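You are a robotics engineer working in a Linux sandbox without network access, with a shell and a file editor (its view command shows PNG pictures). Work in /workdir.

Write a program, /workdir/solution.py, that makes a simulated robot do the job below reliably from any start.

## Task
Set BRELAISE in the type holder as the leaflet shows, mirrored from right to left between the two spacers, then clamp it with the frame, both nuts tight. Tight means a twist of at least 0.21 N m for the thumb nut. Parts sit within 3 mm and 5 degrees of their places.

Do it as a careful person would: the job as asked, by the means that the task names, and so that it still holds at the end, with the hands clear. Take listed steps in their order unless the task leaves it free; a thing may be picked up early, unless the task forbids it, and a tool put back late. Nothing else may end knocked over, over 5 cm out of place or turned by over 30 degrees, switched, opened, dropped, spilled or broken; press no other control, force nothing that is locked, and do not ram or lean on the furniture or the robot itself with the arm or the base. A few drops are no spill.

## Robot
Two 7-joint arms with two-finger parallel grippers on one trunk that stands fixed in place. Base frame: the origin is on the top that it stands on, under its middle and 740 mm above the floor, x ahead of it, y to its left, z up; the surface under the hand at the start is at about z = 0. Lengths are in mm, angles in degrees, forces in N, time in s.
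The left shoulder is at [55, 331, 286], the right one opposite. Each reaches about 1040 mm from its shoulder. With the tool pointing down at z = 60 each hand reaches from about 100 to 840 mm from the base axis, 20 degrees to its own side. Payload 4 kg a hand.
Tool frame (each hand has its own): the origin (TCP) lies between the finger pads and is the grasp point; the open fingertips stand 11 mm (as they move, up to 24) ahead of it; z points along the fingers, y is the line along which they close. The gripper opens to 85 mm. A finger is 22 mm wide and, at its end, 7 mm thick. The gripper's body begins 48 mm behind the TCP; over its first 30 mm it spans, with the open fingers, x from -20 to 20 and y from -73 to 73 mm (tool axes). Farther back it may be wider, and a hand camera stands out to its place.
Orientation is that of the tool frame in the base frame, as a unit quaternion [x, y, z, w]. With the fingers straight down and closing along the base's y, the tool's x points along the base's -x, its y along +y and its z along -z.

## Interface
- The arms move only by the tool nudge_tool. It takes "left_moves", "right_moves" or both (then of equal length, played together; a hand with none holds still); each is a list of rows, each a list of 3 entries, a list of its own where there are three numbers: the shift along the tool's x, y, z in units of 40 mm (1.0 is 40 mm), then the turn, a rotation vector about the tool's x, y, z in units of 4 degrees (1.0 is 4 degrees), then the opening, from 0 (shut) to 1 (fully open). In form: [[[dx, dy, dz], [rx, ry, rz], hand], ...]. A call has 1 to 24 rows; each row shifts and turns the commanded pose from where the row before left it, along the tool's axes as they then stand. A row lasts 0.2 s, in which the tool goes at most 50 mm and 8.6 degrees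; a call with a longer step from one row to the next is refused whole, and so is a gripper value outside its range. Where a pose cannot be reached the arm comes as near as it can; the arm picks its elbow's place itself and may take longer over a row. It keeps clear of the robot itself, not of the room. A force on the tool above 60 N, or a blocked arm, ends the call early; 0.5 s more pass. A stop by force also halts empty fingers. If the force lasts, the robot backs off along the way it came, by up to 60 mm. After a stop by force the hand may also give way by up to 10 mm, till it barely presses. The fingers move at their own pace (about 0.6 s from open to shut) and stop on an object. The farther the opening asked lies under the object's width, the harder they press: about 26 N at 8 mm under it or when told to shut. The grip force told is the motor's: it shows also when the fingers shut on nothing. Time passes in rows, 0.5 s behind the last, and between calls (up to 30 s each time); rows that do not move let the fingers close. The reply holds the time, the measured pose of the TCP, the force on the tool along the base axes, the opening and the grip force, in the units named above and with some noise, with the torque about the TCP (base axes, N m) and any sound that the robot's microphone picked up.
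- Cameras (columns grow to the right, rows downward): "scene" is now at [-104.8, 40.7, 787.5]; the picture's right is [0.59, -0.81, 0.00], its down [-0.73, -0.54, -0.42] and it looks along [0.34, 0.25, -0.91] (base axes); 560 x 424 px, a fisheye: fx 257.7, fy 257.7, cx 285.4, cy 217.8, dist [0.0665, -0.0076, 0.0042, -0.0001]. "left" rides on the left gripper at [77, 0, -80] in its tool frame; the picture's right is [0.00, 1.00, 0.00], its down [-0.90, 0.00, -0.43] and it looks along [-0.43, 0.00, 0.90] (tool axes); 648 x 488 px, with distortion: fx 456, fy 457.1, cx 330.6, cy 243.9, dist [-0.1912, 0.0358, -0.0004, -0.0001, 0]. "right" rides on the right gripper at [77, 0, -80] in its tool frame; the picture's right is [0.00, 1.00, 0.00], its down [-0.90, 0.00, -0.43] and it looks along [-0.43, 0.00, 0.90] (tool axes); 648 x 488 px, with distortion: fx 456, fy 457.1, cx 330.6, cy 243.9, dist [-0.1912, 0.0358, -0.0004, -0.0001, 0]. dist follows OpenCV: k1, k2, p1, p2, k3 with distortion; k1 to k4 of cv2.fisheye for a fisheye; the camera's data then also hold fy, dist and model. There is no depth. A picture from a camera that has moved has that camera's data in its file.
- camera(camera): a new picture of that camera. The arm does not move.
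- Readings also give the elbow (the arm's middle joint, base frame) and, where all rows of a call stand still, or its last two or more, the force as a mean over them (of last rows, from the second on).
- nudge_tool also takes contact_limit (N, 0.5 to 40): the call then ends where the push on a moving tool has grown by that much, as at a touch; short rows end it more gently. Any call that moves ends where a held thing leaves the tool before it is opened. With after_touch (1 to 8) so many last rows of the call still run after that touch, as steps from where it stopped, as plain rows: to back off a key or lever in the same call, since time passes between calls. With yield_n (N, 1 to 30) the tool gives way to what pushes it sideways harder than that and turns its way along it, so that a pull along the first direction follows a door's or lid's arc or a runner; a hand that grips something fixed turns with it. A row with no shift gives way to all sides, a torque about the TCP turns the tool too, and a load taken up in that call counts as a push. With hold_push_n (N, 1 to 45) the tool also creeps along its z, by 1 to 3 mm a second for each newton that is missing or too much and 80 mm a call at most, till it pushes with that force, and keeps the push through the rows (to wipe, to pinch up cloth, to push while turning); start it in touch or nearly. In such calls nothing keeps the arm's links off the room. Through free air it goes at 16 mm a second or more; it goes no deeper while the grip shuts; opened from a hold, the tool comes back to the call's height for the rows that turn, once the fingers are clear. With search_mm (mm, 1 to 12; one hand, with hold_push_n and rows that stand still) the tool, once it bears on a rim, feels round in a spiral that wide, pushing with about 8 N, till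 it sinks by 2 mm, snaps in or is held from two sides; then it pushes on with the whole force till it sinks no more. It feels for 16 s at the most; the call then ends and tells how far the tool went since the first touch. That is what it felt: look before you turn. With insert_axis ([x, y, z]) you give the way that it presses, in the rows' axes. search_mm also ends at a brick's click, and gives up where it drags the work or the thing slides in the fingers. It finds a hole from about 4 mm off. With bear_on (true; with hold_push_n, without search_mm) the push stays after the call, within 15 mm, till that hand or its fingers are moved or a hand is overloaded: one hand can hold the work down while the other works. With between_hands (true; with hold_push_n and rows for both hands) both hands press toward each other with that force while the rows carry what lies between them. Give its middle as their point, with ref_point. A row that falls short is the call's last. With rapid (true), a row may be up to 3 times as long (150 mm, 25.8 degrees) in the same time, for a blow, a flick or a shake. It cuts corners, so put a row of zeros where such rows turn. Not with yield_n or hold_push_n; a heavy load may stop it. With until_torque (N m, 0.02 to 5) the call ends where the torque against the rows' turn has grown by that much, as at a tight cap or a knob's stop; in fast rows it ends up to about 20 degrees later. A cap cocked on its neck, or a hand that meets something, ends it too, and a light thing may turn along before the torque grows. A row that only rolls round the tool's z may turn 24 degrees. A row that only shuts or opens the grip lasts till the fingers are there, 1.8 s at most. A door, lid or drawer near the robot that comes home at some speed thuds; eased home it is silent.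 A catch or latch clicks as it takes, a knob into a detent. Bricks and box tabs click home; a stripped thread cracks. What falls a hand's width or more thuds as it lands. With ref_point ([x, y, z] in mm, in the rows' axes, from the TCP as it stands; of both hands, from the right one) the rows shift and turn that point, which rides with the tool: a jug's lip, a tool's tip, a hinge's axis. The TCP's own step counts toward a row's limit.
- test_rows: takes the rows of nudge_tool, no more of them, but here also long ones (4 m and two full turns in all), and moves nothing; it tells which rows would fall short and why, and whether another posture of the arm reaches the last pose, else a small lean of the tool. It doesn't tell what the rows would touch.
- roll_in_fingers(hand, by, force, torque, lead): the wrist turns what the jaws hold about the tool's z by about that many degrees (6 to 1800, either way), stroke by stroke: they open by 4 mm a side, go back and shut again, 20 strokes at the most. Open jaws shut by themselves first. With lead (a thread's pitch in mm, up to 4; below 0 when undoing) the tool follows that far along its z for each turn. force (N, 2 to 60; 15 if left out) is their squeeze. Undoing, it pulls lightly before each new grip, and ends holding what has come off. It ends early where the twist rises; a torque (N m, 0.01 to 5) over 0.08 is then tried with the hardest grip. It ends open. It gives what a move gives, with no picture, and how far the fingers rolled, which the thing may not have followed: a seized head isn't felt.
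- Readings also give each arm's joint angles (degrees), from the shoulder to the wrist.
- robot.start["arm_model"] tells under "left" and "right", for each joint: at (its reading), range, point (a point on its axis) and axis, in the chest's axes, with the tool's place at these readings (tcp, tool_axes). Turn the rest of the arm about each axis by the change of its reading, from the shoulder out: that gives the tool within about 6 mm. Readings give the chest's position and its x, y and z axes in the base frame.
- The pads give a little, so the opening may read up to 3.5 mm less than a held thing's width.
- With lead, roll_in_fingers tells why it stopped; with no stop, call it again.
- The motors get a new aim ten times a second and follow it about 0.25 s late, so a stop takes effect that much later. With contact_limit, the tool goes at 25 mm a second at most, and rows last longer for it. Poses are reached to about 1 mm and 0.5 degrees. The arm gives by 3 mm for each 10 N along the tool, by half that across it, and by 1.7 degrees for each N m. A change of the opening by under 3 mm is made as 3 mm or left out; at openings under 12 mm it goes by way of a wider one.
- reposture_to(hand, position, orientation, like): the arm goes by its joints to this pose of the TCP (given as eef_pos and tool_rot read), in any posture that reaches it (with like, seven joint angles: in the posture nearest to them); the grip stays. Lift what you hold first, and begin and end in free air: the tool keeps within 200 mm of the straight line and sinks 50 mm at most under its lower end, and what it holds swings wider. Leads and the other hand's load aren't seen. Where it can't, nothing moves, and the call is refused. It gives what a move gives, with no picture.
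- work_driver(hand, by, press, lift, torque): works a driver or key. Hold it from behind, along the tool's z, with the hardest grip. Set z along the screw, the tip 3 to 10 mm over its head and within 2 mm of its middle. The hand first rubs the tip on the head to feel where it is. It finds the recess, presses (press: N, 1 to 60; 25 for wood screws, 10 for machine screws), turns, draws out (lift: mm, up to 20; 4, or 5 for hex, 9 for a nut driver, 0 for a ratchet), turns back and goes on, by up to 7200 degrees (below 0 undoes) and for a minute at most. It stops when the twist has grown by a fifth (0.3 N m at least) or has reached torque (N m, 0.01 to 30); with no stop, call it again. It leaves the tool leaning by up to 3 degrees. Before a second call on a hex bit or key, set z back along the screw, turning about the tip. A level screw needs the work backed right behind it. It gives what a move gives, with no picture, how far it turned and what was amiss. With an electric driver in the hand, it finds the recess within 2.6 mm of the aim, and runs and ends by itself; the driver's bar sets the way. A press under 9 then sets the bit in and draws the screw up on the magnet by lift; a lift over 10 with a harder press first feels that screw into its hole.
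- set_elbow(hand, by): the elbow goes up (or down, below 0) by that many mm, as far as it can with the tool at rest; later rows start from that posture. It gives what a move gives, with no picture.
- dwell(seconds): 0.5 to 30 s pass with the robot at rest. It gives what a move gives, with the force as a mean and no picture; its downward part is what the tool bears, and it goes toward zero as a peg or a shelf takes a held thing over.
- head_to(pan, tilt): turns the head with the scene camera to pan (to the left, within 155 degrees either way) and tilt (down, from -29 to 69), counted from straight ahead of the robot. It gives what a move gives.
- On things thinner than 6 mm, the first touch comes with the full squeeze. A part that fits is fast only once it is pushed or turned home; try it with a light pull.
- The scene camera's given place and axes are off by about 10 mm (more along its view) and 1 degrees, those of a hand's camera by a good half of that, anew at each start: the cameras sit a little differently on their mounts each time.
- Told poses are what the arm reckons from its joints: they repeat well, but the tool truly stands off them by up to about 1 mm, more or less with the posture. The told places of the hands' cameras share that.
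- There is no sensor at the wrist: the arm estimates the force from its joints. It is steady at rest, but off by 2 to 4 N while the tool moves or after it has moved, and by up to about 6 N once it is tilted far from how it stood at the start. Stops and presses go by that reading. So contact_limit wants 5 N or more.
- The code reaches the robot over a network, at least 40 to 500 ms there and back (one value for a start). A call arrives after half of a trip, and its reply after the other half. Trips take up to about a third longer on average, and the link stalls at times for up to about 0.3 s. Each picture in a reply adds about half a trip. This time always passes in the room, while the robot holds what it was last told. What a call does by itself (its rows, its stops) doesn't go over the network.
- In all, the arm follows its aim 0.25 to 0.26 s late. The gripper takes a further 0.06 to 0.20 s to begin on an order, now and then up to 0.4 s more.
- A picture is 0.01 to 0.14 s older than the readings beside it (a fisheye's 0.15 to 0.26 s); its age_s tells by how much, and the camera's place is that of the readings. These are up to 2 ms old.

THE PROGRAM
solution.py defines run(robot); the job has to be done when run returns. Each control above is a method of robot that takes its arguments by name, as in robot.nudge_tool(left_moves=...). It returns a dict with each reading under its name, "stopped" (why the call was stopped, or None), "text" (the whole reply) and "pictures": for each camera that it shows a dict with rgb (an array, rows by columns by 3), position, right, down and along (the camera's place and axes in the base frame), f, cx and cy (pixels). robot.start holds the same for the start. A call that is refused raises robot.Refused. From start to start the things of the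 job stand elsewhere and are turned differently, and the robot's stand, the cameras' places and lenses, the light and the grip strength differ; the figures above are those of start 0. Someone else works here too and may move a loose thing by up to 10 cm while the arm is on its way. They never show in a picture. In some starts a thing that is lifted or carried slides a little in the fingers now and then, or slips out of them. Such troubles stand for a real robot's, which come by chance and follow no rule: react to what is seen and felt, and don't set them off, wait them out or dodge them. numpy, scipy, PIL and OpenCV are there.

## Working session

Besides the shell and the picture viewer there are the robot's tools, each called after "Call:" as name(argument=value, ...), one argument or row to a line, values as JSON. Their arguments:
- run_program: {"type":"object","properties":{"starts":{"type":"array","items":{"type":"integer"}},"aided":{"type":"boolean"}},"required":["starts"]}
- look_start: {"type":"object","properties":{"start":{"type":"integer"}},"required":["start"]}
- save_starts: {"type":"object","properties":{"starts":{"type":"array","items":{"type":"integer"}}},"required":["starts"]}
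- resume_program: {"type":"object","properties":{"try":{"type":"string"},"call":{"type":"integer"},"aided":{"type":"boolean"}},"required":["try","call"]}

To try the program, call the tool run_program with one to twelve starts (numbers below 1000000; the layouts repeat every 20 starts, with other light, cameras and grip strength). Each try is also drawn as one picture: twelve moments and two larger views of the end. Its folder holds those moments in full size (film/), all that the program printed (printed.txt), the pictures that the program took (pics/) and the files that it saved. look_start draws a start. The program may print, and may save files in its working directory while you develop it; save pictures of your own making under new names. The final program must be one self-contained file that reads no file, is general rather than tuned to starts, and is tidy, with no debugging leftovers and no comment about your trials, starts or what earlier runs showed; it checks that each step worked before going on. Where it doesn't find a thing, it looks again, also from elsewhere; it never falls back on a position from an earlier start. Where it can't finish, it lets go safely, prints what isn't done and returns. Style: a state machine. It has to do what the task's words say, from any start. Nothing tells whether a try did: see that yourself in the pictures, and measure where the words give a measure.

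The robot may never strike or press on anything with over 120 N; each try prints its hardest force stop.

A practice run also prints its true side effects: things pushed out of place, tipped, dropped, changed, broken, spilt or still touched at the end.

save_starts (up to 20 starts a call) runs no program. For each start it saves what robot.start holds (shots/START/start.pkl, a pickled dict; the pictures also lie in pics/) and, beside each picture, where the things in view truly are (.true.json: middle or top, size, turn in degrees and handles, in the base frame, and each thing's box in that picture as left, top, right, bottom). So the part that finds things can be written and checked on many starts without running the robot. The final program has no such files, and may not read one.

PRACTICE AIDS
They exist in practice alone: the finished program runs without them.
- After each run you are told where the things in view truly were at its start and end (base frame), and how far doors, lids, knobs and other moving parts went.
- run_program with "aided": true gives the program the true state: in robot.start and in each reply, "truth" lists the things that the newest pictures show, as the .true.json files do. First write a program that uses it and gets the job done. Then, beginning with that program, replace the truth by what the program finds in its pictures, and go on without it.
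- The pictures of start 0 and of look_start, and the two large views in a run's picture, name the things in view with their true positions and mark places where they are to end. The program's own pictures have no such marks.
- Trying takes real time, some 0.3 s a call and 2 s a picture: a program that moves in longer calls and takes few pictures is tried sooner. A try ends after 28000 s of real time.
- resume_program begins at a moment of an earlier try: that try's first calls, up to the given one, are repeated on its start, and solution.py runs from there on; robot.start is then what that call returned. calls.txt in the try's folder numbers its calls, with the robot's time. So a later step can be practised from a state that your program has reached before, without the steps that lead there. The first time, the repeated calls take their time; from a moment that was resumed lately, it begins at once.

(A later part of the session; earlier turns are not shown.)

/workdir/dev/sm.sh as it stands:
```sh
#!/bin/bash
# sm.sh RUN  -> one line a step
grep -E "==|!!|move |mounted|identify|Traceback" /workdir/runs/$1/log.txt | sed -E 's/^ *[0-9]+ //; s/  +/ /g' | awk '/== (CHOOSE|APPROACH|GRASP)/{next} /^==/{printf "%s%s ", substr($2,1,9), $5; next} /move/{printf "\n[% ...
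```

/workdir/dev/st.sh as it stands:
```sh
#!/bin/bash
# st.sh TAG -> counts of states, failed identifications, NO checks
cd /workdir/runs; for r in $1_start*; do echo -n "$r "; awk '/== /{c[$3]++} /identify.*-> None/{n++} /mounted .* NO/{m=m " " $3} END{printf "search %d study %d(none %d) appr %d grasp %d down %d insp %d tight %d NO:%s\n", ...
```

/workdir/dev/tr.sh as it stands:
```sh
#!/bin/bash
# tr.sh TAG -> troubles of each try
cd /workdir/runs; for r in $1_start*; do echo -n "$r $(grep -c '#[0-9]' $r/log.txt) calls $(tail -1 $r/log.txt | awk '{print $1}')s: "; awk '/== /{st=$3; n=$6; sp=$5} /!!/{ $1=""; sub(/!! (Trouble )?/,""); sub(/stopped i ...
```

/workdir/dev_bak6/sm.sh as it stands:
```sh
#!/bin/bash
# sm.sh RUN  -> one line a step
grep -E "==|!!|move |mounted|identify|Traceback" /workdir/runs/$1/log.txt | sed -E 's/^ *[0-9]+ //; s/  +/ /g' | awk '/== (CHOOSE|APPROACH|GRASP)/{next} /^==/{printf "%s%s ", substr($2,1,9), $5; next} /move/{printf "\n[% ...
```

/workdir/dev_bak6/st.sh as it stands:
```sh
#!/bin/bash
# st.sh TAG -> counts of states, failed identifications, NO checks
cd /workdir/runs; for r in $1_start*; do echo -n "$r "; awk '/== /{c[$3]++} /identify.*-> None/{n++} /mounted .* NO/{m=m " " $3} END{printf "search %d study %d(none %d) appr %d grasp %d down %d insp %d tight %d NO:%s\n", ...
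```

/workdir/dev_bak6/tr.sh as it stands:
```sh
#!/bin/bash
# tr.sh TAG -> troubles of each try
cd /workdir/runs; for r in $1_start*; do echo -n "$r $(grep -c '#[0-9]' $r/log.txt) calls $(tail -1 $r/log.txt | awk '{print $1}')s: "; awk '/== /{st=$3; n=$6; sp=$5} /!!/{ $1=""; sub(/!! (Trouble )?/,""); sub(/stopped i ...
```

Call:
run_program(
  starts=[94,104,105,106,107,108,109,110,111,112,113,114],
  aided=true,
)

```text
start 94: the program ran to its end; ended at 1470 s after 450 calls; force stops 0; side effects: none; picture: runs/025_start94/film.png
truly, at the start (base frame, mm): type holder middle [231.0, -168.0, 22.0], turned -85.0 degrees; letter b block middle [297.0, 122.0, 16.0], turned -87.0 degrees; letter r block middle [240.0, 28.0, 16.0], turned -87.0 degrees; letter e block middle [299.0, 76.0, 16.0], turned -87.0 degrees; letter l block middle [236.0, 120.0, 16.0], turned -87.0 degrees; letter a block middle [294.0, 168.0, 16.0], turned -87.0 degrees; letter i block middle [225.0, 149.0, 16.0], turned -69.0 degrees; letter s block middle [173.0, 163.0, 16.0], turned -87.0 degrees; letter e block middle [301.0, 30.0, 16.0], turned -87.0 degrees; blank spacer middle [177.0, 71.0, 14.0], turned -87.0 degrees; blank spacer middle [188.0, 34.0, 14.0], turned -135.0 degrees; clamp frame middle [192.0, -467.0, 19.0], turned -90.0 degrees; thumb nut middle [263.0, -397.0, 12.0], turned -90.0 degrees; thumb nut middle [263.0, -477.0, 12.0], turned -90.0 degrees; foil type leaflet middle [418.0, -527.0, 133.0], turned -88.0 degrees; letter p block middle [238.0, 74.0, 16.0], turned -87.0 degrees
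truly, at the end (base frame, mm): type holder middle [231.0, -168.0, 22.0], turned -85.0 degrees; letter b block middle [197.0, -232.0, 28.0], turned -85.0 degrees; letter r block middle [195.0, -213.0, 28.0], turned -85.0 degrees; letter e block middle [187.0, -112.0, 28.0], turned -85.0 degrees; letter l block middle [192.0, -179.0, 28.0], turned -85.0 degrees; letter a block middle [191.0, -160.0, 28.0], turned -85.0 degrees; letter i block middle [189.0, -144.0, 28.0], turned -85.0 degrees; letter s block middle [188.0, -129.0, 28.0], turned -85.0 degrees; letter e block middle [194.0, -195.0, 28.0], turned -85.0 degrees; blank spacer middle [186.0, -97.0, 26.0], turned -85.0 degrees; blank spacer middle [199.0, -247.0, 26.0], turned 95.0 degrees; clamp frame middle [192.0, -172.0, 29.0], turned 95.0 degrees; thumb nut middle [183.0, -65.0, 39.0], turned 124.0 degrees; thumb nut middle [201.0, -277.0, 39.0], turned 36.0 degrees; type clamp tray middle [220.0, -467.0, 8.0], turned -90.0 degrees; foil type leaflet middle [418.0, -527.0, 133.0], turned -88.0 degrees

start 104: the program ran to its end; ended at 2744 s after 659 calls; force stops 0; side effects: none; picture: runs/025_start104/film.png
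truly, at the start (base frame, mm): type holder middle [221.0, -134.0, 22.0], turned -96.0 degrees; letter b block middle [301.0, 158.0, 16.0], turned -90.0 degrees; letter r block middle [240.0, 66.0, 16.0], turned -90.0 degrees; letter e block middle [301.0, 112.0, 16.0], turned -90.0 degrees; letter l block middle [117.0, 245.0, 8.0], turned -36.0 degrees; letter a block middle [293.0, 204.0, 16.0], turned -135.0 degrees; letter i block middle [240.0, 204.0, 16.0], turned -90.0 degrees; letter s block middle [179.0, 204.0, 16.0], turned -90.0 degrees; letter e block middle [301.0, 66.0, 16.0], turned -90.0 degrees; blank spacer middle [192.0, 114.0, 14.0], turned 25.0 degrees; blank spacer middle [179.0, 66.0, 14.0], turned -90.0 degrees; clamp frame middle [192.0, -417.0, 19.0], turned -90.0 degrees; thumb nut middle [263.0, -347.0, 12.0], turned -90.0 degrees; thumb nut middle [263.0, -427.0, 12.0], turned -90.0 degrees; letter p block middle [240.0, 112.0, 16.0], turned -90.0 degrees; foil type leaflet middle [456.0, -514.0, 133.0], turned -88.0 degrees
truly, at the end (base frame, mm): type holder middle [221.0, -134.0, 22.0], turned -96.0 degrees; letter b block middle [175.0, -190.0, 28.0], turned -96.0 degrees; letter r block middle [177.0, -171.0, 28.0], turned -96.0 degrees; letter e block middle [189.0, -71.0, 28.0], turned -96.0 degrees; letter l block middle [181.0, -137.0, 28.0], turned -96.0 degrees; letter a block middle [184.0, -119.0, 28.0], turned -96.0 degrees; letter i block middle [185.0, -103.0, 28.0], turned -96.0 degrees; letter s block middle [187.0, -88.0, 28.0], turned -96.0 degrees; letter e block middle [179.0, -154.0, 28.0], turned -96.0 degrees; blank spacer middle [174.0, -206.0, 26.0], turned -96.0 degrees; clamp frame middle [182.0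, -129.0, 29.0], turned 84.0 degrees; thumb nut middle [194.0, -24.0, 39.0], turned 9.0 degrees; thumb nut middle [170.0, -235.0, 39.0], turned 52.0 degrees; type clamp tray middle [220.0, -417.0, 8.0], turned -90.0 degrees
SET_BLOCK: the right hand was stopped: stopped in row 13 (right hand): the held thing left the tool; the commanded pose is now the measured one
GRASP: the right hand was stopped: stopped in row 5 (right hand): the held thing left the tool; the commanded pose is now the measured one

start 105: the program ran to its end; ended at 1235 s after 412 calls; force stops 0; side effects: none; picture: runs/025_start105/film.png
truly, at the start (base frame, mm): type holder middle [267.0, -186.0, 22.0], turned -93.0 degrees; letter b block middle [343.0, 111.0, 16.0], turned -88.0 degrees; letter r block middle [284.0, 18.0, 16.0], turned -88.0 degrees; letter e block middle [344.0, 65.0, 16.0], turned -88.0 degrees; letter l block middle [282.0, 121.0, 16.0], turned -166.0 degrees; letter a block middle [341.0, 157.0, 16.0], turned -88.0 degrees; letter i block middle [280.0, 156.0, 16.0], turned -88.0 degrees; letter s block middle [219.0, 154.0, 16.0], turned -88.0 degrees; letter e block middle [345.0, 19.0, 16.0], turned -88.0 degrees; blank spacer middle [222.0, 62.0, 14.0], turned -88.0 degrees; blank spacer middle [223.0, 16.0, 14.0], turned -88.0 degrees; clamp frame middle [242.0, -467.0, 19.0], turned -90.0 degrees; thumb nut middle [313.0, -397.0, 12.0], turned -90.0 degrees; thumb nut middle [313.0, -477.0, 12.0], turned -90.0 degrees; foil type leaflet middle [506.0, -529.0, 133.0], turned -100.0 degrees; letter p block middle [283.0, 64.0, 16.0], turned -88.0 degrees
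truly, at the end (base frame, mm): type holder middle [267.0, -186.0, 22.0], turned -93.0 degrees; letter b block middle [225.0, -245.0, 28.0], turned -93.0 degrees; letter r block middle [226.0, -226.0, 28.0], turned -93.0 degrees; letter e block middle [231.0, -125.0, 28.0], turned -93.0 degrees; letter l block middle [228.0, -192.0, 28.0], turned -93.0 degrees; letter a block middle [229.0, -173.0, 28.0], turned -93.0 degrees; letter i block middle [230.0, -157.0, 28.0], turned 87.0 degrees; letter s block middle [231.0, -142.0, 28.0], turned -93.0 degrees; letter e block middle [227.0, -208.0, 28.0], turned -93.0 degrees; blank spacer middle [225.0, -261.0, 26.0], turned -93.0 degrees; clamp frame middle [228.0, -184.0, 29.0], turned 87.0 degrees; thumb nut middle [234.0, -78.0, 39.0], turned 105.0 degrees; thumb nut middle [223.0, -290.0, 39.0], turned 10.0 degrees; type clamp tray middle [270.0, -467.0, 8.0], turned -90.0 degrees

start 106: the program ran to its end; ended at 2306 s after 527 calls; force stops 0; side effects: none; picture: runs/025_start106/film.png
truly, at the start (base frame, mm): type holder middle [248.0, -190.0, 22.0], turned -90.0 degrees; letter b block middle [301.0, 108.0, 16.0], turned -90.0 degrees; letter r block middle [283.0, 52.0, 16.0], turned 88.0 degrees; letter e block middle [128.0, -17.0, 12.0], turned 104.0 degrees; letter l block middle [212.0, 195.0, 12.0], turned 95.0 degrees; letter a block middle [301.0, 154.0, 16.0], turned -90.0 degrees; letter i block middle [130.0, 107.0, 12.0], turned -92.0 degrees; letter s block middle [179.0, 154.0, 16.0], turned -90.0 degrees; letter e block middle [255.0, 9.0, 16.0], turned -14.0 degrees; blank spacer middle [179.0, 62.0, 14.0], turned -90.0 degrees; blank spacer middle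 [179.0, 16.0, 14.0], turned -90.0 degrees; clamp frame middle [192.0, -467.0, 19.0], turned -90.0 degrees; thumb nut middle [263.0, -397.0, 12.0], turned -90.0 degrees; thumb nut middle [263.0, -477.0, 12.0], turned -90.0 degrees; foil type leaflet middle [505.0, -427.0, 133.0], turned -98.0 degrees; letter p block middle [240.0, 62.0, 16.0], turned -90.0 degrees
truly, at the end (base frame, mm): type holder middle [248.0, -190.0, 22.0], turned -90.0 degrees; letter b block middle [209.0, -250.0, 28.0], turned -90.0 degrees; letter r block middle [209.0, -232.0, 28.0], turned -90.0 degrees; letter e block middle [209.0, -130.0, 28.0], turned -90.0 degrees; letter l block middle [209.0, -198.0, 28.0], turned -90.0 degrees; letter a block middle [209.0, -179.0, 28.0], turned -90.0 degrees; letter i block middle [209.0, -162.0, 28.0], turned 90.0 degrees; letter s block middle [209.0, -148.0, 28.0], turned -90.0 degrees; letter e block middle [209.0, -214.0, 28.0], turned -90.0 degrees; blank spacer middle [209.0, -266.0, 26.0], turned -90.0 degrees; clamp frame middle [209.0, -191.0, 29.0], turned -90.0 degrees; thumb nut middle [209.0, -84.0, 39.0], turned 25.0 degrees; thumb nut middle [208.0, -296.0, 39.0], turned 30.0 degrees; type clamp tray middle [220.0, -467.0, 8.0], turned -90.0 degrees

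start 107: the program ran to its end; ended at 1263 s after 417 calls; force stops 0; side effects: none; picture: runs/025_start107/film.png
truly, at the start (base frame, mm): type holder middle [273.0, -137.0, 22.0], turned -94.0 degrees; letter b block middle [337.0, 173.0, 16.0], turned -89.0 degrees; letter r block middle [278.0, 79.0, 16.0], turned -89.0 degrees; letter e block middle [338.0, 127.0, 16.0], turned -89.0 degrees; letter l block middle [276.0, 171.0, 16.0], turned -89.0 degrees; letter a block middle [336.0, 219.0, 16.0], turned -89.0 degrees; letter i block middle [275.0, 217.0, 16.0], turned -89.0 degrees; letter s block middle [359.0, 24.0, 12.0], turned -93.0 degrees; letter e block middle [339.0, 81.0, 16.0], turned -89.0 degrees; blank spacer middle [216.0, 124.0, 14.0], turned -89.0 degrees; blank spacer middle [217.0, 78.0, 14.0], turned -89.0 degrees; clamp frame middle [242.0, -417.0, 19.0], turned -90.0 degrees; thumb nut middle [299.0, -345.0, 12.0], turned -94.0 degrees; thumb nut middle [313.0, -427.0, 12.0], turned -90.0 degrees; foil type leaflet middle [522.0, -480.0, 133.0], turned -95.0 degrees; letter p block middle [277.0, 125.0, 16.0], turned -89.0 degrees
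truly, at the end (base frame, mm): type holder middle [273.0, -137.0, 22.0], turned -94.0 degrees; letter b block middle [230.0, -195.0, 28.0], turned -94.0 degrees; letter r block middle [232.0, -176.0, 28.0], turned -94.0 degrees; letter e block middle [238.0, -75.0, 28.0], turned -94.0 degrees; letter l block middle [234.0, -142.0, 28.0], turned -94.0 degrees; letter a block middle [235.0, -123.0, 28.0], turned -94.0 degrees; letter i block middle [236.0, -107.0, 28.0], turned -94.0 degrees; letter s block middle [237.0, -92.0, 28.0], turned -94.0 degrees; letter e block middle [233.0, -158.0, 28.0], turned -94.0 degrees; blank spacer middle [229.0, -211.0, 26.0], turned -94.0 degrees; clamp frame middle [235.0, -134.0, 29.0], turned 86.0 degrees; thumb nut middle [241.0, -28.0, 39.0], turned 84.0 degrees; thumb nut middle [227.0, -240.0, 39.0], turned 1.0 degrees; type clamp tray middle [270.0, -417.0, 8.0], turned -90.0 degrees

start 108: the program ran to its end; ended at 1923 s after 497 calls; force stops 0; side effects: none; picture: runs/025_start108/film.png
truly, at the start (base frame, mm): type holder middle [169.0, -84.0, 22.0], turned 92.0 degrees; letter b block middle [150.0, 73.0, 12.0], turned 94.0 degrees; letter r block middle [279.0, 202.0, 16.0], turned -1.0 degrees; letter e block middle [237.0, 208.0, 16.0], turned 78.0 degrees; letter l block middle [247.0, 255.0, 16.0], turned -45.0 degrees; letter a block middle [180.0, 249.0, 16.0], turned -24.0 degrees; letter i block middle [131.0, 254.0, 12.0], turned 166.0 degrees; letter s block middle [177.0, 298.0, 12.0], turned 92.0 degrees; letter e block middle [275.0, 113.0, 16.0], turned 94.0 degrees; blank spacer middle [179.0, 162.0, 14.0], turned -90.0 degrees; blank spacer middle [179.0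, 116.0, 14.0], turned -90.0 degrees; clamp frame middle [192.0, -367.0, 19.0], turned -90.0 degrees; thumb nut middle [263.0, -297.0, 12.0], turned -90.0 degrees; thumb nut middle [263.0, -377.0, 12.0], turned -90.0 degrees; face cloth middle [246.0, 416.0, 18.0], its own corners [[344.0, 504.0, 16.0], [155.0, 505.0, 7.0], [146.0, 353.0, 7.0], [344.0, 326.0, 11.0]], 39% lying open; face cloth tray middle [245.0, 415.0, 20.0], turned -90.0 degrees
truly, at the end (base frame, mm): type holder middle [170.0, -84.0, 22.0], turned 92.0 degrees; letter b block middle [207.0, -23.0, 28.0], turned 92.0 degrees; letter r block middle [207.0, -41.0, 28.0], turned 92.0 degrees; letter e block middle [210.0, -142.0, 28.0], turned 92.0 degrees; letter l block middle [208.0, -75.0, 28.0], turned 92.0 degrees; letter a block middle [209.0, -94.0, 28.0], turned 92.0 degrees; letter i block middle [209.0, -110.0, 28.0], turned -88.0 degrees; letter s block middle [209.0, -125.0, 28.0], turned -88.0 degrees; letter e block middle [207.0, -59.0, 28.0], turned 92.0 degrees; blank spacer middle [211.0, -158.0, 26.0], turned -88.0 degrees; blank spacer middle [207.0, -7.0, 26.0], turned -88.0 degrees; clamp frame middle [209.0, -83.0, 29.0], turned -88.0 degrees; thumb nut middle [212.0, -189.0, 39.0], turned -31.0 degrees; thumb nut middle [206.0, 23.0, 40.0], turned 30.0 degrees; face cloth middle [246.0, 416.0, 18.0], its own corners [[344.0, 504.0, 16.0], [155.0, 505.0, 7.0], [146.0, 353.0, 7.0], [344.0, 326.0, 11.0]], 39% lying open; face cloth tray middle [245.0, 415.0, 20.0], turned -90.0 degrees
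SET_BLOCK: the letter S has slipped out of the fingers

start 109: the program ran to its end; ended at 1343 s after 431 calls; force stops 0; side effects: none; picture: runs/025_start109/film.png
truly, at the start (base frame, mm): type holder middle [270.0, -137.0, 22.0], turned -87.0 degrees; letter b block middle [333.0, 158.0, 16.0], turned 159.0 degrees; letter r block middle [281.0, 72.0, 16.0], turned -88.0 degrees; letter e block middle [275.0, 205.0, 16.0], turned 86.0 degrees; letter l block middle [278.0, 164.0, 16.0], turned -88.0 degrees; letter a block middle [338.0, 212.0, 16.0], turned -88.0 degrees; letter i block middle [309.0, 25.0, 12.0], turned 94.0 degrees; letter s block middle [216.0, 208.0, 16.0], turned -88.0 degrees; letter e block middle [342.0, 74.0, 16.0], turned -88.0 degrees; blank spacer middle [219.0, 116.0, 14.0], turned -88.0 degrees; blank spacer middle [220.0, 70.0, 14.0], turned -88.0 degrees; clamp frame middle [242.0, -417.0, 19.0], turned -90.0 degrees; thumb nut middle [318.0, -302.0, 12.0], turned -159.0 degrees; thumb nut middle [313.0, -427.0, 12.0], turned -90.0 degrees; foil type leaflet middle [469.0, -390.0, 133.0], turned -90.0 degrees; letter p block middle [280.0, 118.0, 16.0], turned -88.0 degrees
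truly, at the end (base frame, mm): type holder middle [270.0, -137.0, 22.0], turned -87.0 degrees; letter b block middle [235.0, -200.0, 28.0], turned -87.0 degrees; letter r block middle [234.0, -182.0, 28.0], turned -87.0 degrees; letter e block middle [227.0, -80.0, 28.0], turned -87.0 degrees; letter l block middle [231.0, -147.0, 28.0], turned -87.0 degrees; letter a block middle [230.0, -129.0, 28.0], turned -87.0 degrees; letter i block middle [230.0, -112.0, 28.0], turned -87.0 degrees; letter s block middle [229.0, -98.0, 28.0], turned -87.0 degrees; letter e block middle [233.0, -164.0, 28.0], turned -87.0 degrees; blank spacer middle [236.0, -216.0, 26.0], turned -87.0 degrees; clamp frame middle [231.0, -140.0, 29.0], turned 93.0 degrees; thumb nut middle [225.0, -34.0, 39.0], turned -84.0 degrees; thumb nut middle [237.0, -245.0, 40.0], turned -19.0 degrees; type clamp tray middle [270.0, -417.0, 8.0], turned -90.0 degrees
GRASP: the fingers missed the spacer

start 110: the program ran to its end; ended at 1457 s after 437 calls; force stops 0; side effects: none; picture: runs/025_start110/film.png
truly, at the start (base frame, mm): type holder middle [271.0, -160.0, 22.0], turned -91.0 degrees; letter b block middle [301.0, 108.0, 16.0], turned -90.0 degrees; letter r block middle [240.0, 16.0, 16.0], turned -90.0 degrees; letter e block middle [301.0, 62.0, 16.0], turned -90.0 degrees; letter l block middle [232.0, 161.0, 16.0], turned 20.0 degrees; letter a block middle [301.0, 154.0, 16.0], turned -90.0 degrees; letter i block middle [138.0, 195.0, 12.0], turned 111.0 degrees; letter s block middle [229.0, 108.0, 16.0], turned 35.0 degrees; letter e block middle [301.0, 16.0, 16.0], turned -90.0 degrees; blank spacer middle [165.0, 68.0, 14.0], turned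 43.0 degrees; blank spacer middle [179.0, 16.0, 14.0], turned -90.0 degrees; clamp frame middle [192.0, -467.0, 19.0], turned -90.0 degrees; thumb nut middle [264.0, -381.0, 12.0], turned -17.0 degrees; thumb nut middle [263.0, -477.0, 12.0], turned -90.0 degrees; foil type leaflet middle [497.0, -446.0, 133.0], turned -81.0 degrees; type clamp tray middle [220.0, -467.0, 8.0], turned -90.0 degrees
truly, at the end (base frame, mm): type holder middle [271.0, -160.0, 22.0], turned -91.0 degrees; letter b block middle [231.0, -220.0, 28.0], turned -91.0 degrees; letter r block middle [232.0, -201.0, 28.0], turned -91.0 degrees; letter e block middle [233.0, -100.0, 28.0], turned -91.0 degrees; letter l block middle [232.0, -167.0, 28.0], turned -91.0 degrees; letter a block middle [232.0, -149.0, 28.0], turned -91.0 degrees; letter i block middle [232.0, -132.0, 28.0], turned -91.0 degrees; letter s block middle [232.0, -117.0, 28.0], turned 89.0 degrees; letter e block middle [232.0, -184.0, 28.0], turned -91.0 degrees; blank spacer middle [231.0, -236.0, 26.0], turned -91.0 degrees; clamp frame middle [232.0, -160.0, 29.0], turned -90.0 degrees; thumb nut middle [233.0, -53.0, 40.0], turned 111.0 degrees; thumb nut middle [231.0, -265.0, 40.0], turned 22.0 degrees; type clamp tray middle [220.0, -467.0, 8.0], turned -90.0 degrees

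start 111: the program ran to its end; ended at 1220 s after 405 calls; force stops 0; side effects: none; picture: runs/025_start111/film.png
truly, at the start (base frame, mm): type holder middle [237.0, 25.0, 22.0], turned -94.0 degrees; letter b block middle [283.0, 317.0, 16.0], turned -84.0 degrees; letter r block middle [233.0, 219.0, 16.0], turned -84.0 degrees; letter e block middle [288.0, 271.0, 16.0], turned -84.0 degrees; letter l block middle [222.0, 310.0, 16.0], turned -84.0 degrees; letter a block middle [263.0, 367.0, 16.0], turned -166.0 degrees; letter i block middle [217.0, 356.0, 16.0], turned -84.0 degrees; letter s block middle [156.0, 349.0, 16.0], turned -84.0 degrees; letter e block middle [293.0, 226.0, 16.0], turned -84.0 degrees; blank spacer middle [167.0, 258.0, 14.0], turned -84.0 degrees; blank spacer middle [172.0, 212.0, 14.0], turned -84.0 degrees; clamp frame middle [192.0, -267.0, 19.0], turned -90.0 degrees; thumb nut middle [256.0, -160.0, 12.0], turned -161.0 degrees; thumb nut middle [263.0, -277.0, 12.0], turned -90.0 degrees; face cloth middle [246.0, 516.0, 18.0], its own corners [[344.0, 604.0, 16.0], [155.0, 605.0, 7.0], [146.0, 453.0, 7.0], [344.0, 426.0, 11.0]], 39% lying open; letter p block middle [227.0, 264.0, 16.0], turned -84.0 degrees
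truly, at the end (base frame, mm): type holder middle [237.0, 25.0, 22.0], turned -94.0 degrees; letter b block middle [194.0, -33.0, 28.0], turned -94.0 degrees; letter r block middle [195.0, -15.0, 28.0], turned -94.0 degrees; letter e block middle [197.0, 3.0, 28.0], turned -94.0 degrees; letter l block middle [198.0, 20.0, 28.0], turned -94.0 degrees; letter a block middle [199.0, 38.0, 28.0], turned -94.0 degrees; letter s block middle [202.0, 69.0, 28.0], turned -94.0 degrees; blank spacer middle [193.0, -49.0, 26.0], turned 86.0 degrees; clamp frame middle [199.0, 27.0, 29.0], turned -94.0 degrees; thumb nut middle [206.0, 133.0, 39.0], turned 3.0 degrees; thumb nut middle [190.0, -78.0, 39.0], turned 9.0 degrees; face cloth middle [246.0, 516.0, 18.0], its own corners [[344.0, 604.0, 16.0], [155.0, 605.0, 7.0], [146.0, 453.0, 7.0], [344.0, 426.0, 11.0]], 39% lying open; face cloth tray middle [245.0, 515.0, 20.0], turned -90.0 degrees

start 112: the program ran to its end; ended at 1640 s after 482 calls; force stops 0; side effects: none; picture: runs/025_start112/film.png
truly, at the start (base frame, mm): type holder middle [223.0, 126.0, 22.0], turned 98.0 degrees; letter b block middle [300.0, 406.0, 16.0], turned -94.0 degrees; letter r block middle [233.0, 318.0, 16.0], turned -94.0 degrees; letter e block middle [297.0, 361.0, 16.0], turned -94.0 degrees; letter l block middle [239.0, 410.0, 16.0], turned -94.0 degrees; letter a block middle [302.0, 452.0, 16.0], turned -94.0 degrees; letter e block middle [294.0, 315.0, 16.0], turned -94.0 degrees; blank spacer middle [175.0, 368.0, 14.0], turned -94.0 degrees; blank spacer middle [172.0, 322.0, 14.0], turned -94.0 degrees; clamp frame middle [192.0, -167.0, 19.0], turned -90.0 degrees; thumb nut middle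 [263.0, -97.0, 12.0], turned -90.0 degrees; thumb nut middle [263.0, -177.0, 12.0], turned -90.0 degrees; face cloth middle [246.0, 616.0, 18.0], its own corners [[344.0, 704.0, 16.0], [155.0, 705.0, 7.0], [146.0, 553.0, 7.0], [344.0, 526.0, 11.0]], 39% lying open; face cloth tray middle [245.0, 615.0, 20.0], turned -90.0 degrees; foil type leaflet middle [507.0, -195.0, 133.0], turned -104.0 degrees; brass type tray middle [237.0, 387.0, 6.0], turned -94.0 degrees
truly, at the end (base frame, mm): type holder middle [223.0, 126.0, 22.0], turned 98.0 degrees; letter b block middle [253.0, 192.0, 28.0], turned 98.0 degrees; letter r block middle [256.0, 174.0, 28.0], turned 98.0 degrees; letter l block middle [261.0, 140.0, 28.0], turned 98.0 degrees; letter a block middle [264.0, 122.0, 28.0], turned 98.0 degrees; letter e block middle [259.0, 156.0, 28.0], turned 98.0 degrees; blank spacer middle [251.0, 208.0, 26.0], turned -82.0 degrees; clamp frame middle [262.0, 132.0, 29.0], turned -82.0 degrees; thumb nut middle [277.0, 27.0, 40.0], turned 147.0 degrees; thumb nut middle [247.0, 237.0, 40.0], turned 105.0 degrees; face cloth middle [246.0, 616.0, 18.0], its own corners [[344.0, 704.0, 16.0], [155.0, 705.0, 7.0], [146.0, 553.0, 7.0], [344.0, 526.0, 11.0]], 39% lying open; face cloth tray middle [245.0, 615.0, 20.0], turned -90.0 degrees; letter t block middle [178.0, 414.0, 16.0], turned -94.0 degrees; brass type tray middle [237.0, 387.0, 6.0], turned -94.0 degrees
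GRASP: the left hand was stopped: stopped in row 5 (left hand): the held thing left the tool; the commanded pose is now the measured one

start 113: the program ran to its end; ended at 1558 s after 431 calls; force stops 0; side effects: none; picture: runs/025_start113/film.png
truly, at the start (base frame, mm): type holder middle [235.0, 12.0, 22.0], turned -91.0 degrees; letter b block middle [294.0, 314.0, 16.0], turned -90.0 degrees; letter r block middle [232.0, 222.0, 16.0], turned -90.0 degrees; letter e block middle [294.0, 268.0, 16.0], turned -90.0 degrees; letter l block middle [210.0, 368.0, 16.0], turned 10.0 degrees; letter a block middle [294.0, 360.0, 16.0], turned -90.0 degrees; letter i block middle [252.0, 351.0, 16.0], turned 149.0 degrees; letter s block middle [172.0, 360.0, 16.0], turned -90.0 degrees; letter e block middle [284.0, 227.0, 16.0], turned 89.0 degrees; blank spacer middle [172.0, 268.0, 14.0], turned -90.0 degrees; blank spacer middle [171.0, 222.0, 14.0], turned -90.0 degrees; clamp frame middle [192.0, -267.0, 19.0], turned -90.0 degrees; thumb nut middle [263.0, -197.0, 12.0], turned -90.0 degrees; thumb nut middle [263.0, -277.0, 12.0], turned -90.0 degrees; face cloth middle [246.0, 516.0, 18.0], its own corners [[344.0, 604.0, 16.0], [155.0, 605.0, 7.0], [146.0, 453.0, 7.0], [344.0, 426.0, 11.0]], 39% lying open; face cloth tray middle [245.0, 515.0, 20.0], turned -90.0 degrees
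truly, at the end (base frame, mm): type holder middle [235.0, 12.0, 22.0], turned -91.0 degrees; letter b block middle [195.0, -49.0, 28.0], turned -91.0 degrees; letter r block middle [195.0, -30.0, 28.0], turned -91.0 degrees; letter e block middle [196.0, -12.0, 28.0], turned -91.0 degrees; letter l block middle [196.0, 4.0, 28.0], turned -91.0 degrees; letter a block middle [196.0, 23.0, 28.0], turned -91.0 degrees; letter i block middle [196.0, 39.0, 28.0], turned -91.0 degrees; letter s block middle [196.0, 54.0, 28.0], turned -91.0 degrees; letter e block middle [196.0, 71.0, 28.0], turned -91.0 degrees; blank spacer middle [195.0, -65.0, 26.0], turned -91.0 degrees; clamp frame middle [196.0, 12.0, 29.0], turned -90.0 degrees; thumb nut middle [197.0, 118.0, 40.0], turned -4.0 degrees; thumb nut middle [195.0, -94.0, 40.0], turned 27.0 degrees; face cloth middle [246.0, 516.0, 18.0], its own corners [[344.0, 604.0, 16.0], [155.0, 605.0, 7.0], [146.0, 453.0, 7.0], [344.0, 426.0, 11.0]], 39% lying open; face cloth tray middle [245.0, 515.0, 20.0], turned -90.0 degrees

start 114: the program ran to its end; ended at 1638 s after 515 calls; force stops 0; side effects: none; picture: runs/025_start114/film.png
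truly, at the start (base frame, mm): type holder middle [231.0, -168.0, 22.0], turned -85.0 degrees; letter b block middle [297.0, 122.0, 16.0], turned -87.0 degrees; letter r block middle [240.0, 28.0, 16.0], turned -87.0 degrees; letter e block middle [299.0, 76.0, 16.0], turned -87.0 degrees; letter l block middle [236.0, 120.0, 16.0], turned -87.0 degrees; letter a block middle [294.0, 168.0, 16.0], turned -87.0 degrees; letter i block middle [225.0, 149.0, 16.0], turned -69.0 degrees; letter s block middle [173.0, 163.0, 16.0], turned -87.0 degrees; letter e block middle [301.0, 30.0, 16.0], turned -87.0 degrees; blank spacer middle [177.0, 71.0, 14.0], turned -87.0 degrees; blank spacer middle [188.0, 34.0, 14.0], turned -135.0 degrees; clamp frame middle [192.0, -467.0, 19.0], turned -90.0 degrees; thumb nut middle [263.0, -397.0, 12.0], turned -90.0 degrees; thumb nut middle [263.0, -477.0, 12.0], turned -90.0 degrees; foil type leaflet middle [418.0, -527.0, 133.0], turned -88.0 degrees; type clamp tray middle [220.0, -467.0, 8.0], turned -90.0 degrees
truly, at the end (base frame, mm): type holder middle [231.0, -168.0, 22.0], turned -85.0 degrees; letter b block middle [197.0, -232.0, 28.0], turned -85.0 degrees; letter r block middle [195.0, -213.0, 28.0], turned -85.0 degrees; letter e block middle [187.0, -112.0, 28.0], turned -85.0 degrees; letter l block middle [192.0, -179.0, 28.0], turned -85.0 degrees; letter a block middle [191.0, -160.0, 28.0], turned -85.0 degrees; letter i block middle [190.0, -144.0, 28.0], turned -85.0 degrees; letter s block middle [188.0, -129.0, 28.0], turned -85.0 degrees; letter e block middle [194.0, -195.0, 28.0], turned -85.0 degrees; blank spacer middle [185.0, -96.0, 26.0], turned -85.0 degrees; blank spacer middle [199.0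, -247.0, 26.0], turned 95.0 degrees; clamp frame middle [191.0, -171.0, 29.0], turned 95.0 degrees; thumb nut middle [183.0, -65.0, 39.0], turned 52.0 degrees; thumb nut middle [201.0, -277.0, 39.0], turned 36.0 degrees; type clamp tray middle [220.0, -467.0, 8.0], turned -90.0 degrees; foil type leaflet middle [418.0, -527.0, 133.0], turned -88.0 degrees
SET_BLOCK: the left hand was stopped: stopped in row 5 (left hand): the held thing left the tool; the commanded pose is now the measured one
SET_BLOCK: the left hand was stopped: stopped in row 7 (left hand): the held thing left the tool; the commanded pose is now the measured one
```

```bash
cd /workdir/dev; cp -r /workdir/dev /workdir/dev_bak7; ./tr.sh 025 200 | grep -v '^$'; ./st.sh 025; ./sm.sh 025_start104 420 | head -16; ./sm.sh 025_start106 300 | head -14
```

```text
025_start104 659 calls 4912s: SET_B@161/4:SLIP; GRASP@265/6:SLIP; 
025_start105 412 calls 2155s: 
025_start106 527 calls 4283s: 
025_start107 417 calls 2187s: 
025_start108 497 calls 3339s: SET_B@171/7:the S slip; 
025_start109 431 calls 2299s: GRASP@209/9:the fingers missed the spacer; 
025_start110 437 calls 2741s: 
025_start111 405 calls 2242s: 
025_start112 482 calls 2583s: GRASP@205/7:SLIP; 
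025_start113 431 calls 2632s: 
025_start114 515 calls 2658s: SET_B@108/4:SLIP; SET_B@206/7:SLIP; 
025_start94 450 calls 2655s: 
025_start104 search 1 study 7(none 0) appr 21 grasp 21 down 6 insp 2 tight 20 NO:
025_start105 search 1 study 4(none 0) appr 15 grasp 15 down 2 insp 1 tight 7 NO:
025_start106 search 1 study 4(none 0) appr 17 grasp 17 down 4 insp 1 tight 17 NO:
025_start107 search 1 study 4(none 0) appr 15 grasp 15 down 2 insp 1 tight 7 NO:
025_start108 search 1 study 5(none 0) appr 16 grasp 16 down 2 insp 3 tight 13 NO:
025_start109 search 1 study 5(none 0) appr 17 grasp 16 down 2 insp 1 tight 7 NO:
025_start110 search 0 study 4(none 0) appr 16 grasp 15 down 2 insp 1 tight 8 NO:
025_start111 search 2 study 4(none 0) appr 16 grasp 14 down 1 insp 1 tight 7 NO:
025_start112 search 1 study 4(none 0) appr 18 grasp 18 down 4 insp 1 tight 8 NO:
025_start113 search 1 study 4(none 0) appr 14 grasp 14 down 1 insp 1 tight 8 NO:
025_start114 search 1 study 6(none 0) appr 19 grasp 19 down 4 insp 3 tight 9 NO:
025_start94 search 2 study 4(none 0) appr 15 grasp 15 down 2 insp 1 tight 11 NO:
SURVEY@0 SEARCH@21 STUDY@23  identify 1 [192. 113. 4.] -> spacer14 [191 113 14] tilt 0 TRUE [('blank sp', [192.0, 114.0, 14.0], 0)] 6s 
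[l spacer [191.32113.41,14. M t8c43] SET_BLOCK@37 CHECK@49 {spacer [-0. 0.3 0. -0. 0. -0.1]} 
[l B [300.22157.25,15.49] M t0c10] SET_BLOCK@57 CHECK@66 {B [-0.3 -0.1 0. 0. 0. 0.9]} 
[l R [239.9565.22,15.54] M t0c6] SET_BLOCK@73 CHECK@82 {R [-0.5 -0. 0. 0. 0. 0.6]} 
[l E [301.1165.88,15.55] M t0c2] SET_BLOCK@89 CHECK@102 {E [-0.6 0.1 0. 0. 0. 0.3]} STUDY@103  identify 1 [120. 245. 0.] -> block12.5 [116 245 10] tilt 87 TRUE [('letter l', [117.0, 245.0, 8.0], 90)] 4s 
[r block [116.28245.36,9.53] relay t12c152] SET_DOWN@129 
[r block [420.2841.31,6.25] relay t18c241] SET_DOWN@143 
[r L [425.2637.11,11.53] M t8c32] SET_BLOCK@161 !! the right hand was stopped: stopped in row 13 (right hand): the held thing left the tool; the commanded pose is now the measured one RECOVER@162 INSPECT@165 {spacer [-0.2 0.2 -0. -0. 0.1 -0.7]} {B [ 0.2 -0. 0. 0. -0. 0.1]} {R [ 0.2 -0.1 0. -0. -0. 0.1]} {E [ 0.1 -0. 0. -0. -0. 0. ]} STUDY@174  identify 1 [245. -36. 0.] -> block17 [245 -33 11] tilt 180 TRUE [('letter 
[r block [245.42-33.08,11.26] relay t27c182] SET_DOWN@188 
[r block [419.6320.41,13.84] relay t33c214] SET_DOWN@207 
[l L [419.4320.67,11.55] M t0c30] SET_BLOCK@228 CHECK@237 {L [-0.2 -0.2 0. 0. 0. 0.4]} 
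[l A [292.66205.14,15.5 M t0c19] SET_BLOCK@244 CHECK@257 {A [-1.5 0.4 0.1 0. 0. 0. ]} 
[r I [240.18203.54,15.5 M t0c46] !! the right hand was stopped: stopped in row 5 (right hand): the held thing left the tool; the commanded pose is now the measured one RECOVER@269 STUDY@272  identify 1 [238. 220. 4.] -> block12.5 [238 220 13] tilt 77 TRUE [('letter i', [238.0, 220.0, 12.0], 76)] 4s 
[r block [238.16220.49,12.68] relay t14c256] SET_DOWN@286 
[r I [418.16122.2,11.52] M t0c16] SET_BLOCK@302 CHECK@312 {I [ 0.3 0.4 0. 0. -0. 0.1]} 
[r S [178.89203.94,15.51] M t0c12] SET_BLOCK@319 CHECK@328 {S [ 0.2 0.4 -0. 0. -0. -0.1]} 
SURVEY@0 SEARCH@19 STUDY@21  identify 1 [179. 61. 4.] -> spacer14 [179 62 14] tilt 0 TRUE [('blank sp', [179.0, 62.0, 14.0], 0)] 7s 
[l spacer [179.1961.9,14. M t0c12] SET_BLOCK@36 CHECK@45 {spacer [ 0.4 0. 0. 0. 0. -0.2]} 
[l B [301.42108.07,15.49] M t0c5] SET_BLOCK@52 CHECK@61 {B [-0.2 0.2 0. 0. 0. 0.4]} 
[l R [283.2551.95,15.52] M t8c44] SET_BLOCK@70 CHECK@81 {R [-0.2 0.2 0. 0. -0. 0.4]} 
[l E [255.499.11,15.53] M t0c0] SET_BLOCK@88 CHECK@97 {E [0.1 0.3 0. 0. 0. 0.6]} 
[r L [213.08195.34,11.48] relay t0c150] SET_DOWN@115 
[l L [399.69-61.56,11.53] M t0c30] SET_BLOCK@133 CHECK@143 {L [-0.7 0.2 0. 0. 0. 0.7]} 
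[l A [301.33153.9,15.48] M t0c9] SET_BLOCK@150 CHECK@160 {A [-1.4 0.3 0. 0. 0. 0.6]} 
[r I [130.31107.46,11.49] relay t0c137] SET_DOWN@172 
[l I [400.46-59.95,11.55] M t0c30] SET_BLOCK@189 CHECK@199 {I [-0.9 0.2 0. 0. 0. 0.4]} 
[l S [179.14155.07,15.48] M t16c54] SET_BLOCK@206 CHECK@215 {S [-0.8 0.3 0. 0. 0. -0. ]} 
[l E [128.57-16.34,11.5 M t16c63] SET_BLOCK@222 CHECK@236 {E [0.4 0.2 0. 0.1 0. 0.1]} STUDY@237  identify 1 [179. 15. 4.] -> spacer14 [179 16 14] tilt 0 TRUE [('blank sp', [179.0, 16.0, 14.0], 0)] 3s 
[l spacer [179.315.89,14. M t0c5] SET_BLOCK@250 CHECK@260 {spacer [-0. -0. -0. 0. -0. -0.8]} INSPECT@261 {spacer [-0.3 0. -0.1 -0. 0. -0.5]} {B [-0.1 0.2 -0. -0. -0. -0.3]} {R [-0.2 0.2 -0. 0. -0. 0. ]} {E [ 0. 0.2 0. 0. -0. 0.1]} {L [-0. 0.1 -0. 0. -0. 0.5]} {A [ 0.1 0.2 -0. 0. -0. 0.1]} {I [ 0.1 0
[l frame [193.24,-467.56 M t24c51] LAY_FRAME@275 CHECK@292 {frame [ 0.7 0. 0.1 1. -0. 0.3]} STUDY@293  identify 1 [ 263. -477. 4.] -> nut0 [263 -477 12] tilt 0 TRUE [('thumb nu', [263.0, -477.0, 12.0], 0)] 2s 
```

```bash
cd /workdir/dev; for r in 025_start104 025_start106; do echo $r; grep -E "roll |mounted nut" ../runs/$r/log.txt | sed -E 's/^ *[0-9]+ //; s/\{[^}]*\}//; s/F \[[^]]*\]//; s/  +/ /g' | cut -c1-260 | awk '/mounted/{printf "   z=%s\n",$0; next}{print}' | head -26; done
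```

```text
025_start104
#451 t1142 roll l 0 [170.0, -235.4, 67.7] w 42.0 J [74, 49, -8, 75, 8, 54, -51] ['fingers rolled: 432.0', 'strokes: 4']
   z= mounted nut [ 0.3 0. 4.8 0. 0. -0. ]
   z= mounted nut [ 0.3 0.1 5.2 -0. -0. 0. ]
#459 t1220 roll l 0 [170.0, -235.6, 65.4] w 41.1 J [68, 51, -20, 75, 19, 56, 0] ['fingers rolled: 850.0', 'strokes: 6']
   z= mounted nut [ 0.3 0.1 2.9 -0. -0. 0. ]
#466 t1297 roll l 0 [170.1, -235.5, 63.9] w 41.7 J [68, 51, -19, 76, 18, 55, 0] ['fingers rolled: 850.0', 'strokes: 6']
   z= mounted nut [ 0.3 0.1 0.5 -0. -0. 0. ]
#473 t1374 roll l 0 [170.5, -235.6, 61.2] w 42.3 J [78, 50, 0, 76, 1, 53, -64] ['fingers rolled: 379.0', 'strokes: 8']
   z= mounted nut [ 0.4 -0.1 0.6 -0. -0. 0. ]
#480 t1468 roll l 0 [170.3, -235.8, 61.0] w 41.1 J [81, 50, 6, 76, -5, 54, -84] ['fingers rolled: 558.0', 'strokes: 10']
   z= mounted nut [ 0.4 -0.1 0.4 -0. -0. 0. ]
#487 t1509 roll l 0 [170.0, -235.4, 61.9] w 41.7 J [89, 50, 19, 77, -18, 55, -131] STOP the twist at the wrist rose to the torque asked for ['fingers rolled: 182.0', 'strokes: 4', 'stopped: the twist at the wrist rose to the torque asked for']
   z= mounted nut [ 0.4 -0. 0.6 -0. -0. 0. ]
#494 t1576 roll l 0 [169.7, -235.3, 62.3] w 41.7 J [77, 50, -2, 75, 2, 54, -54] STOP the twist at the wrist rose to the torque asked for ['fingers rolled: 421.0', 'strokes: 6', 'stopped: the twist at the wrist rose to the torque asked for']
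#527 t1699 roll l 0 [194.0, -24.7, 67.3] w 42.0 J [29, 48, -61, 116, 57, 51, 119] ['fingers rolled: 432.0', 'strokes: 3']
   z= mounted nut [-0. 0.1 5.4 -0. -0. -0. ]
   z= mounted nut [-0.1 0.1 5.2 -0. -0. -0. ]
#536 t1794 roll l 0 [193.7, -24.7, 65.1] w 41.1 J [27, 54, -68, 116, 62, 57, 164] ['fingers rolled: 1020.0', 'strokes: 6']
   z= mounted nut [-0.1 -0. 2.1 -0. 0. -0. ]
#546 t1882 roll l 0 [193.6, -24.6, 61.2] w 41.1 J [41, 39, -40, 117, 41, 38, 51] STOP it turns too hard, or the strokes slip, at about 0.30 N m ['fingers rolled: 683.0', 'strokes: 6', 'stopped: it turns too hard, or the strokes slip, at about 0.30 N m']
   z= mounted nut [-0.2 0. 0.3 -0. -0. -0. ]
#556 t1931 roll l 0 [193.1, -24.9, 62.3] w 41.7 J [71, 31, 2, 118, -2, 30, -78] STOP the twist at the wrist rose to the torque asked for ['fingers rolled: 97.0', 'strokes: 4', 'stopped: the twist at the wrist rose to the torque asked for']
   z= mounted nut [-0.2 -0.1 -0.1 -0. -0. 0. ]
#563 t2011 roll l 0 [193.6, -24.5, 64.3] w 41.7 J [33, 44, -54, 117, 53, 46, 102] ['fingers rolled: 774.0', 'strokes: 6']
   z= mounted nut [-0.2 -0.1 0. -0. -0. 0. ]
#573 t2103 roll l 0 [193.8, -24.5, 65.2] w 41.1 J [27, 54, -68, 116, 62, 57, 165] ['fingers rolled: 841.0', 'strokes: 7']
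025_start106
#337 t789 roll l 0 [208.8, -296.0, 67.5] w 42.0 J [71, 59, -11, 55, 10, 66, -24] ['fingers rolled: 432.0', 'strokes: 4']
   z= mounted nut [ 0.1 -0.2 5.5 0. 0. 0. ]
   z= mounted nut [ 0. -0.2 5.1 -0. 0. 0. ]
#345 t865 roll l 0 [208.9, -295.7, 64.8] w 41.2 J [67, 60, -23, 56, 22, 67, 37] ['fingers rolled: 860.0', 'strokes: 6']
   z= mounted nut [ 0. -0.1 2.8 -0. -0. 0. ]
#353 t940 roll l 0 [209.0, -295.3, 62.2] w 42.0 J [67, 60, -22, 56, 22, 66, 36] ['fingers rolled: 860.0', 'strokes: 6']
   z= mounted nut [-0. -0.2 -0.2 0. 0. 0. ]
#360 t1014 roll l 0 [209.3, -296.2, 62.5] w 42.3 J [77, 58, 2, 56, -2, 65, -68] ['fingers rolled: 563.0', 'strokes: 6']
   z= mounted nut [ 0. -0.4 -0.3 0. -0. 0. ]
#367 t1086 roll l 0 [208.1, -296.2, 60.6] w 41.7 J [79, 58, 8, 57, -8, 64, -90] STOP the twist at the wrist rose to the torque asked for ['fingers rolled: 351.0', 'strokes: 8', 'stopped: the twist at the wrist rose to the torque asked for']
   z= mounted nut [ 0.1 -0.3 -0. 0. -0. 0. ]
#374 t1166 roll l 0 [207.9, -296.2, 61.0] w 42.0 J [79, 58, 6, 56, -5, 65, -81] STOP the twist at the wrist rose to the torque asked for ['fingers rolled: 332.0', 'strokes: 9', 'stopped: the twist at the wrist rose to the torque asked for']
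#416 t1286 roll r 0 [210.1, -83.1, 67.0] w 42.0 J [95, 30, 49, 135, -46, 32, -125] ['fingers rolled: 432.0', 'strokes: 3']
   z= mounted nut [ 0.1 0.1 5. 0. 0. -0. ]
   z= mounted nut [ 0. 0. 4.8 0. -0. -0. ]
#425 t1377 roll r 0 [210.3, -83.7, 64.4] w 41.2 J [94, 31, 49, 135, -49, 32, -150] ['fingers rolled: 1000.0', 'strokes: 6']
   z= mounted nut [-0.2 0.1 1.8 0. -0. -0. ]
#433 t1466 roll r 0 [210.1, -83.3, 62.1] w 42.3 J [89, 29, 42, 135, -44, 29, -89] STOP it turns too hard, or the strokes slip, at about 0.25 N m ['fingers rolled: 730.0', 'strokes: 6', 'stopped: it turns too hard, or the strokes slip, at about 0.25 N m']
   z= mounted nut [-0. 0.1 -0.2 0. -0. -0. ]
#443 t1560 roll r 0 [210.7, -83.5, 64.6] w 41.7 J [76, 25, 23, 134, -25, 23, -72] ['fingers rolled: 709.0', 'strokes: 7']
   z= mounted nut [-0.1 0.1 -0.1 0. -0. -0. ]
#453 t1648 roll r 0 [209.9, -83.0, 65.1] w 42.3 J [76, 25, 23, 135, -25, 23, -71] ['fingers rolled: 769.0', 'strokes: 6']
   z= mounted nut [-0.1 0.1 -0.6 0. -0. -0. ]
#463 t1749 roll r 0 [210.4, -83.7, 67.2] w 42.0 J [97, 31, 52, 135, -49, 33, -150] ['fingers rolled: 1000.0', 'strokes: 7']
   z= mounted nut [-0. 0.1 -0.1 0. -0. -0. ]
#473 t1806 roll r 0 [210.3, -83.0, 63.8] w 40.9 J [72, 25, 18, 134, -21, 22, -9] STOP the twist at the wrist rose to the torque asked for ['fingers rolled: 277.0', 'strokes: 4', 'stopped: the twist at the wrist rose to the torque asked for']
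```

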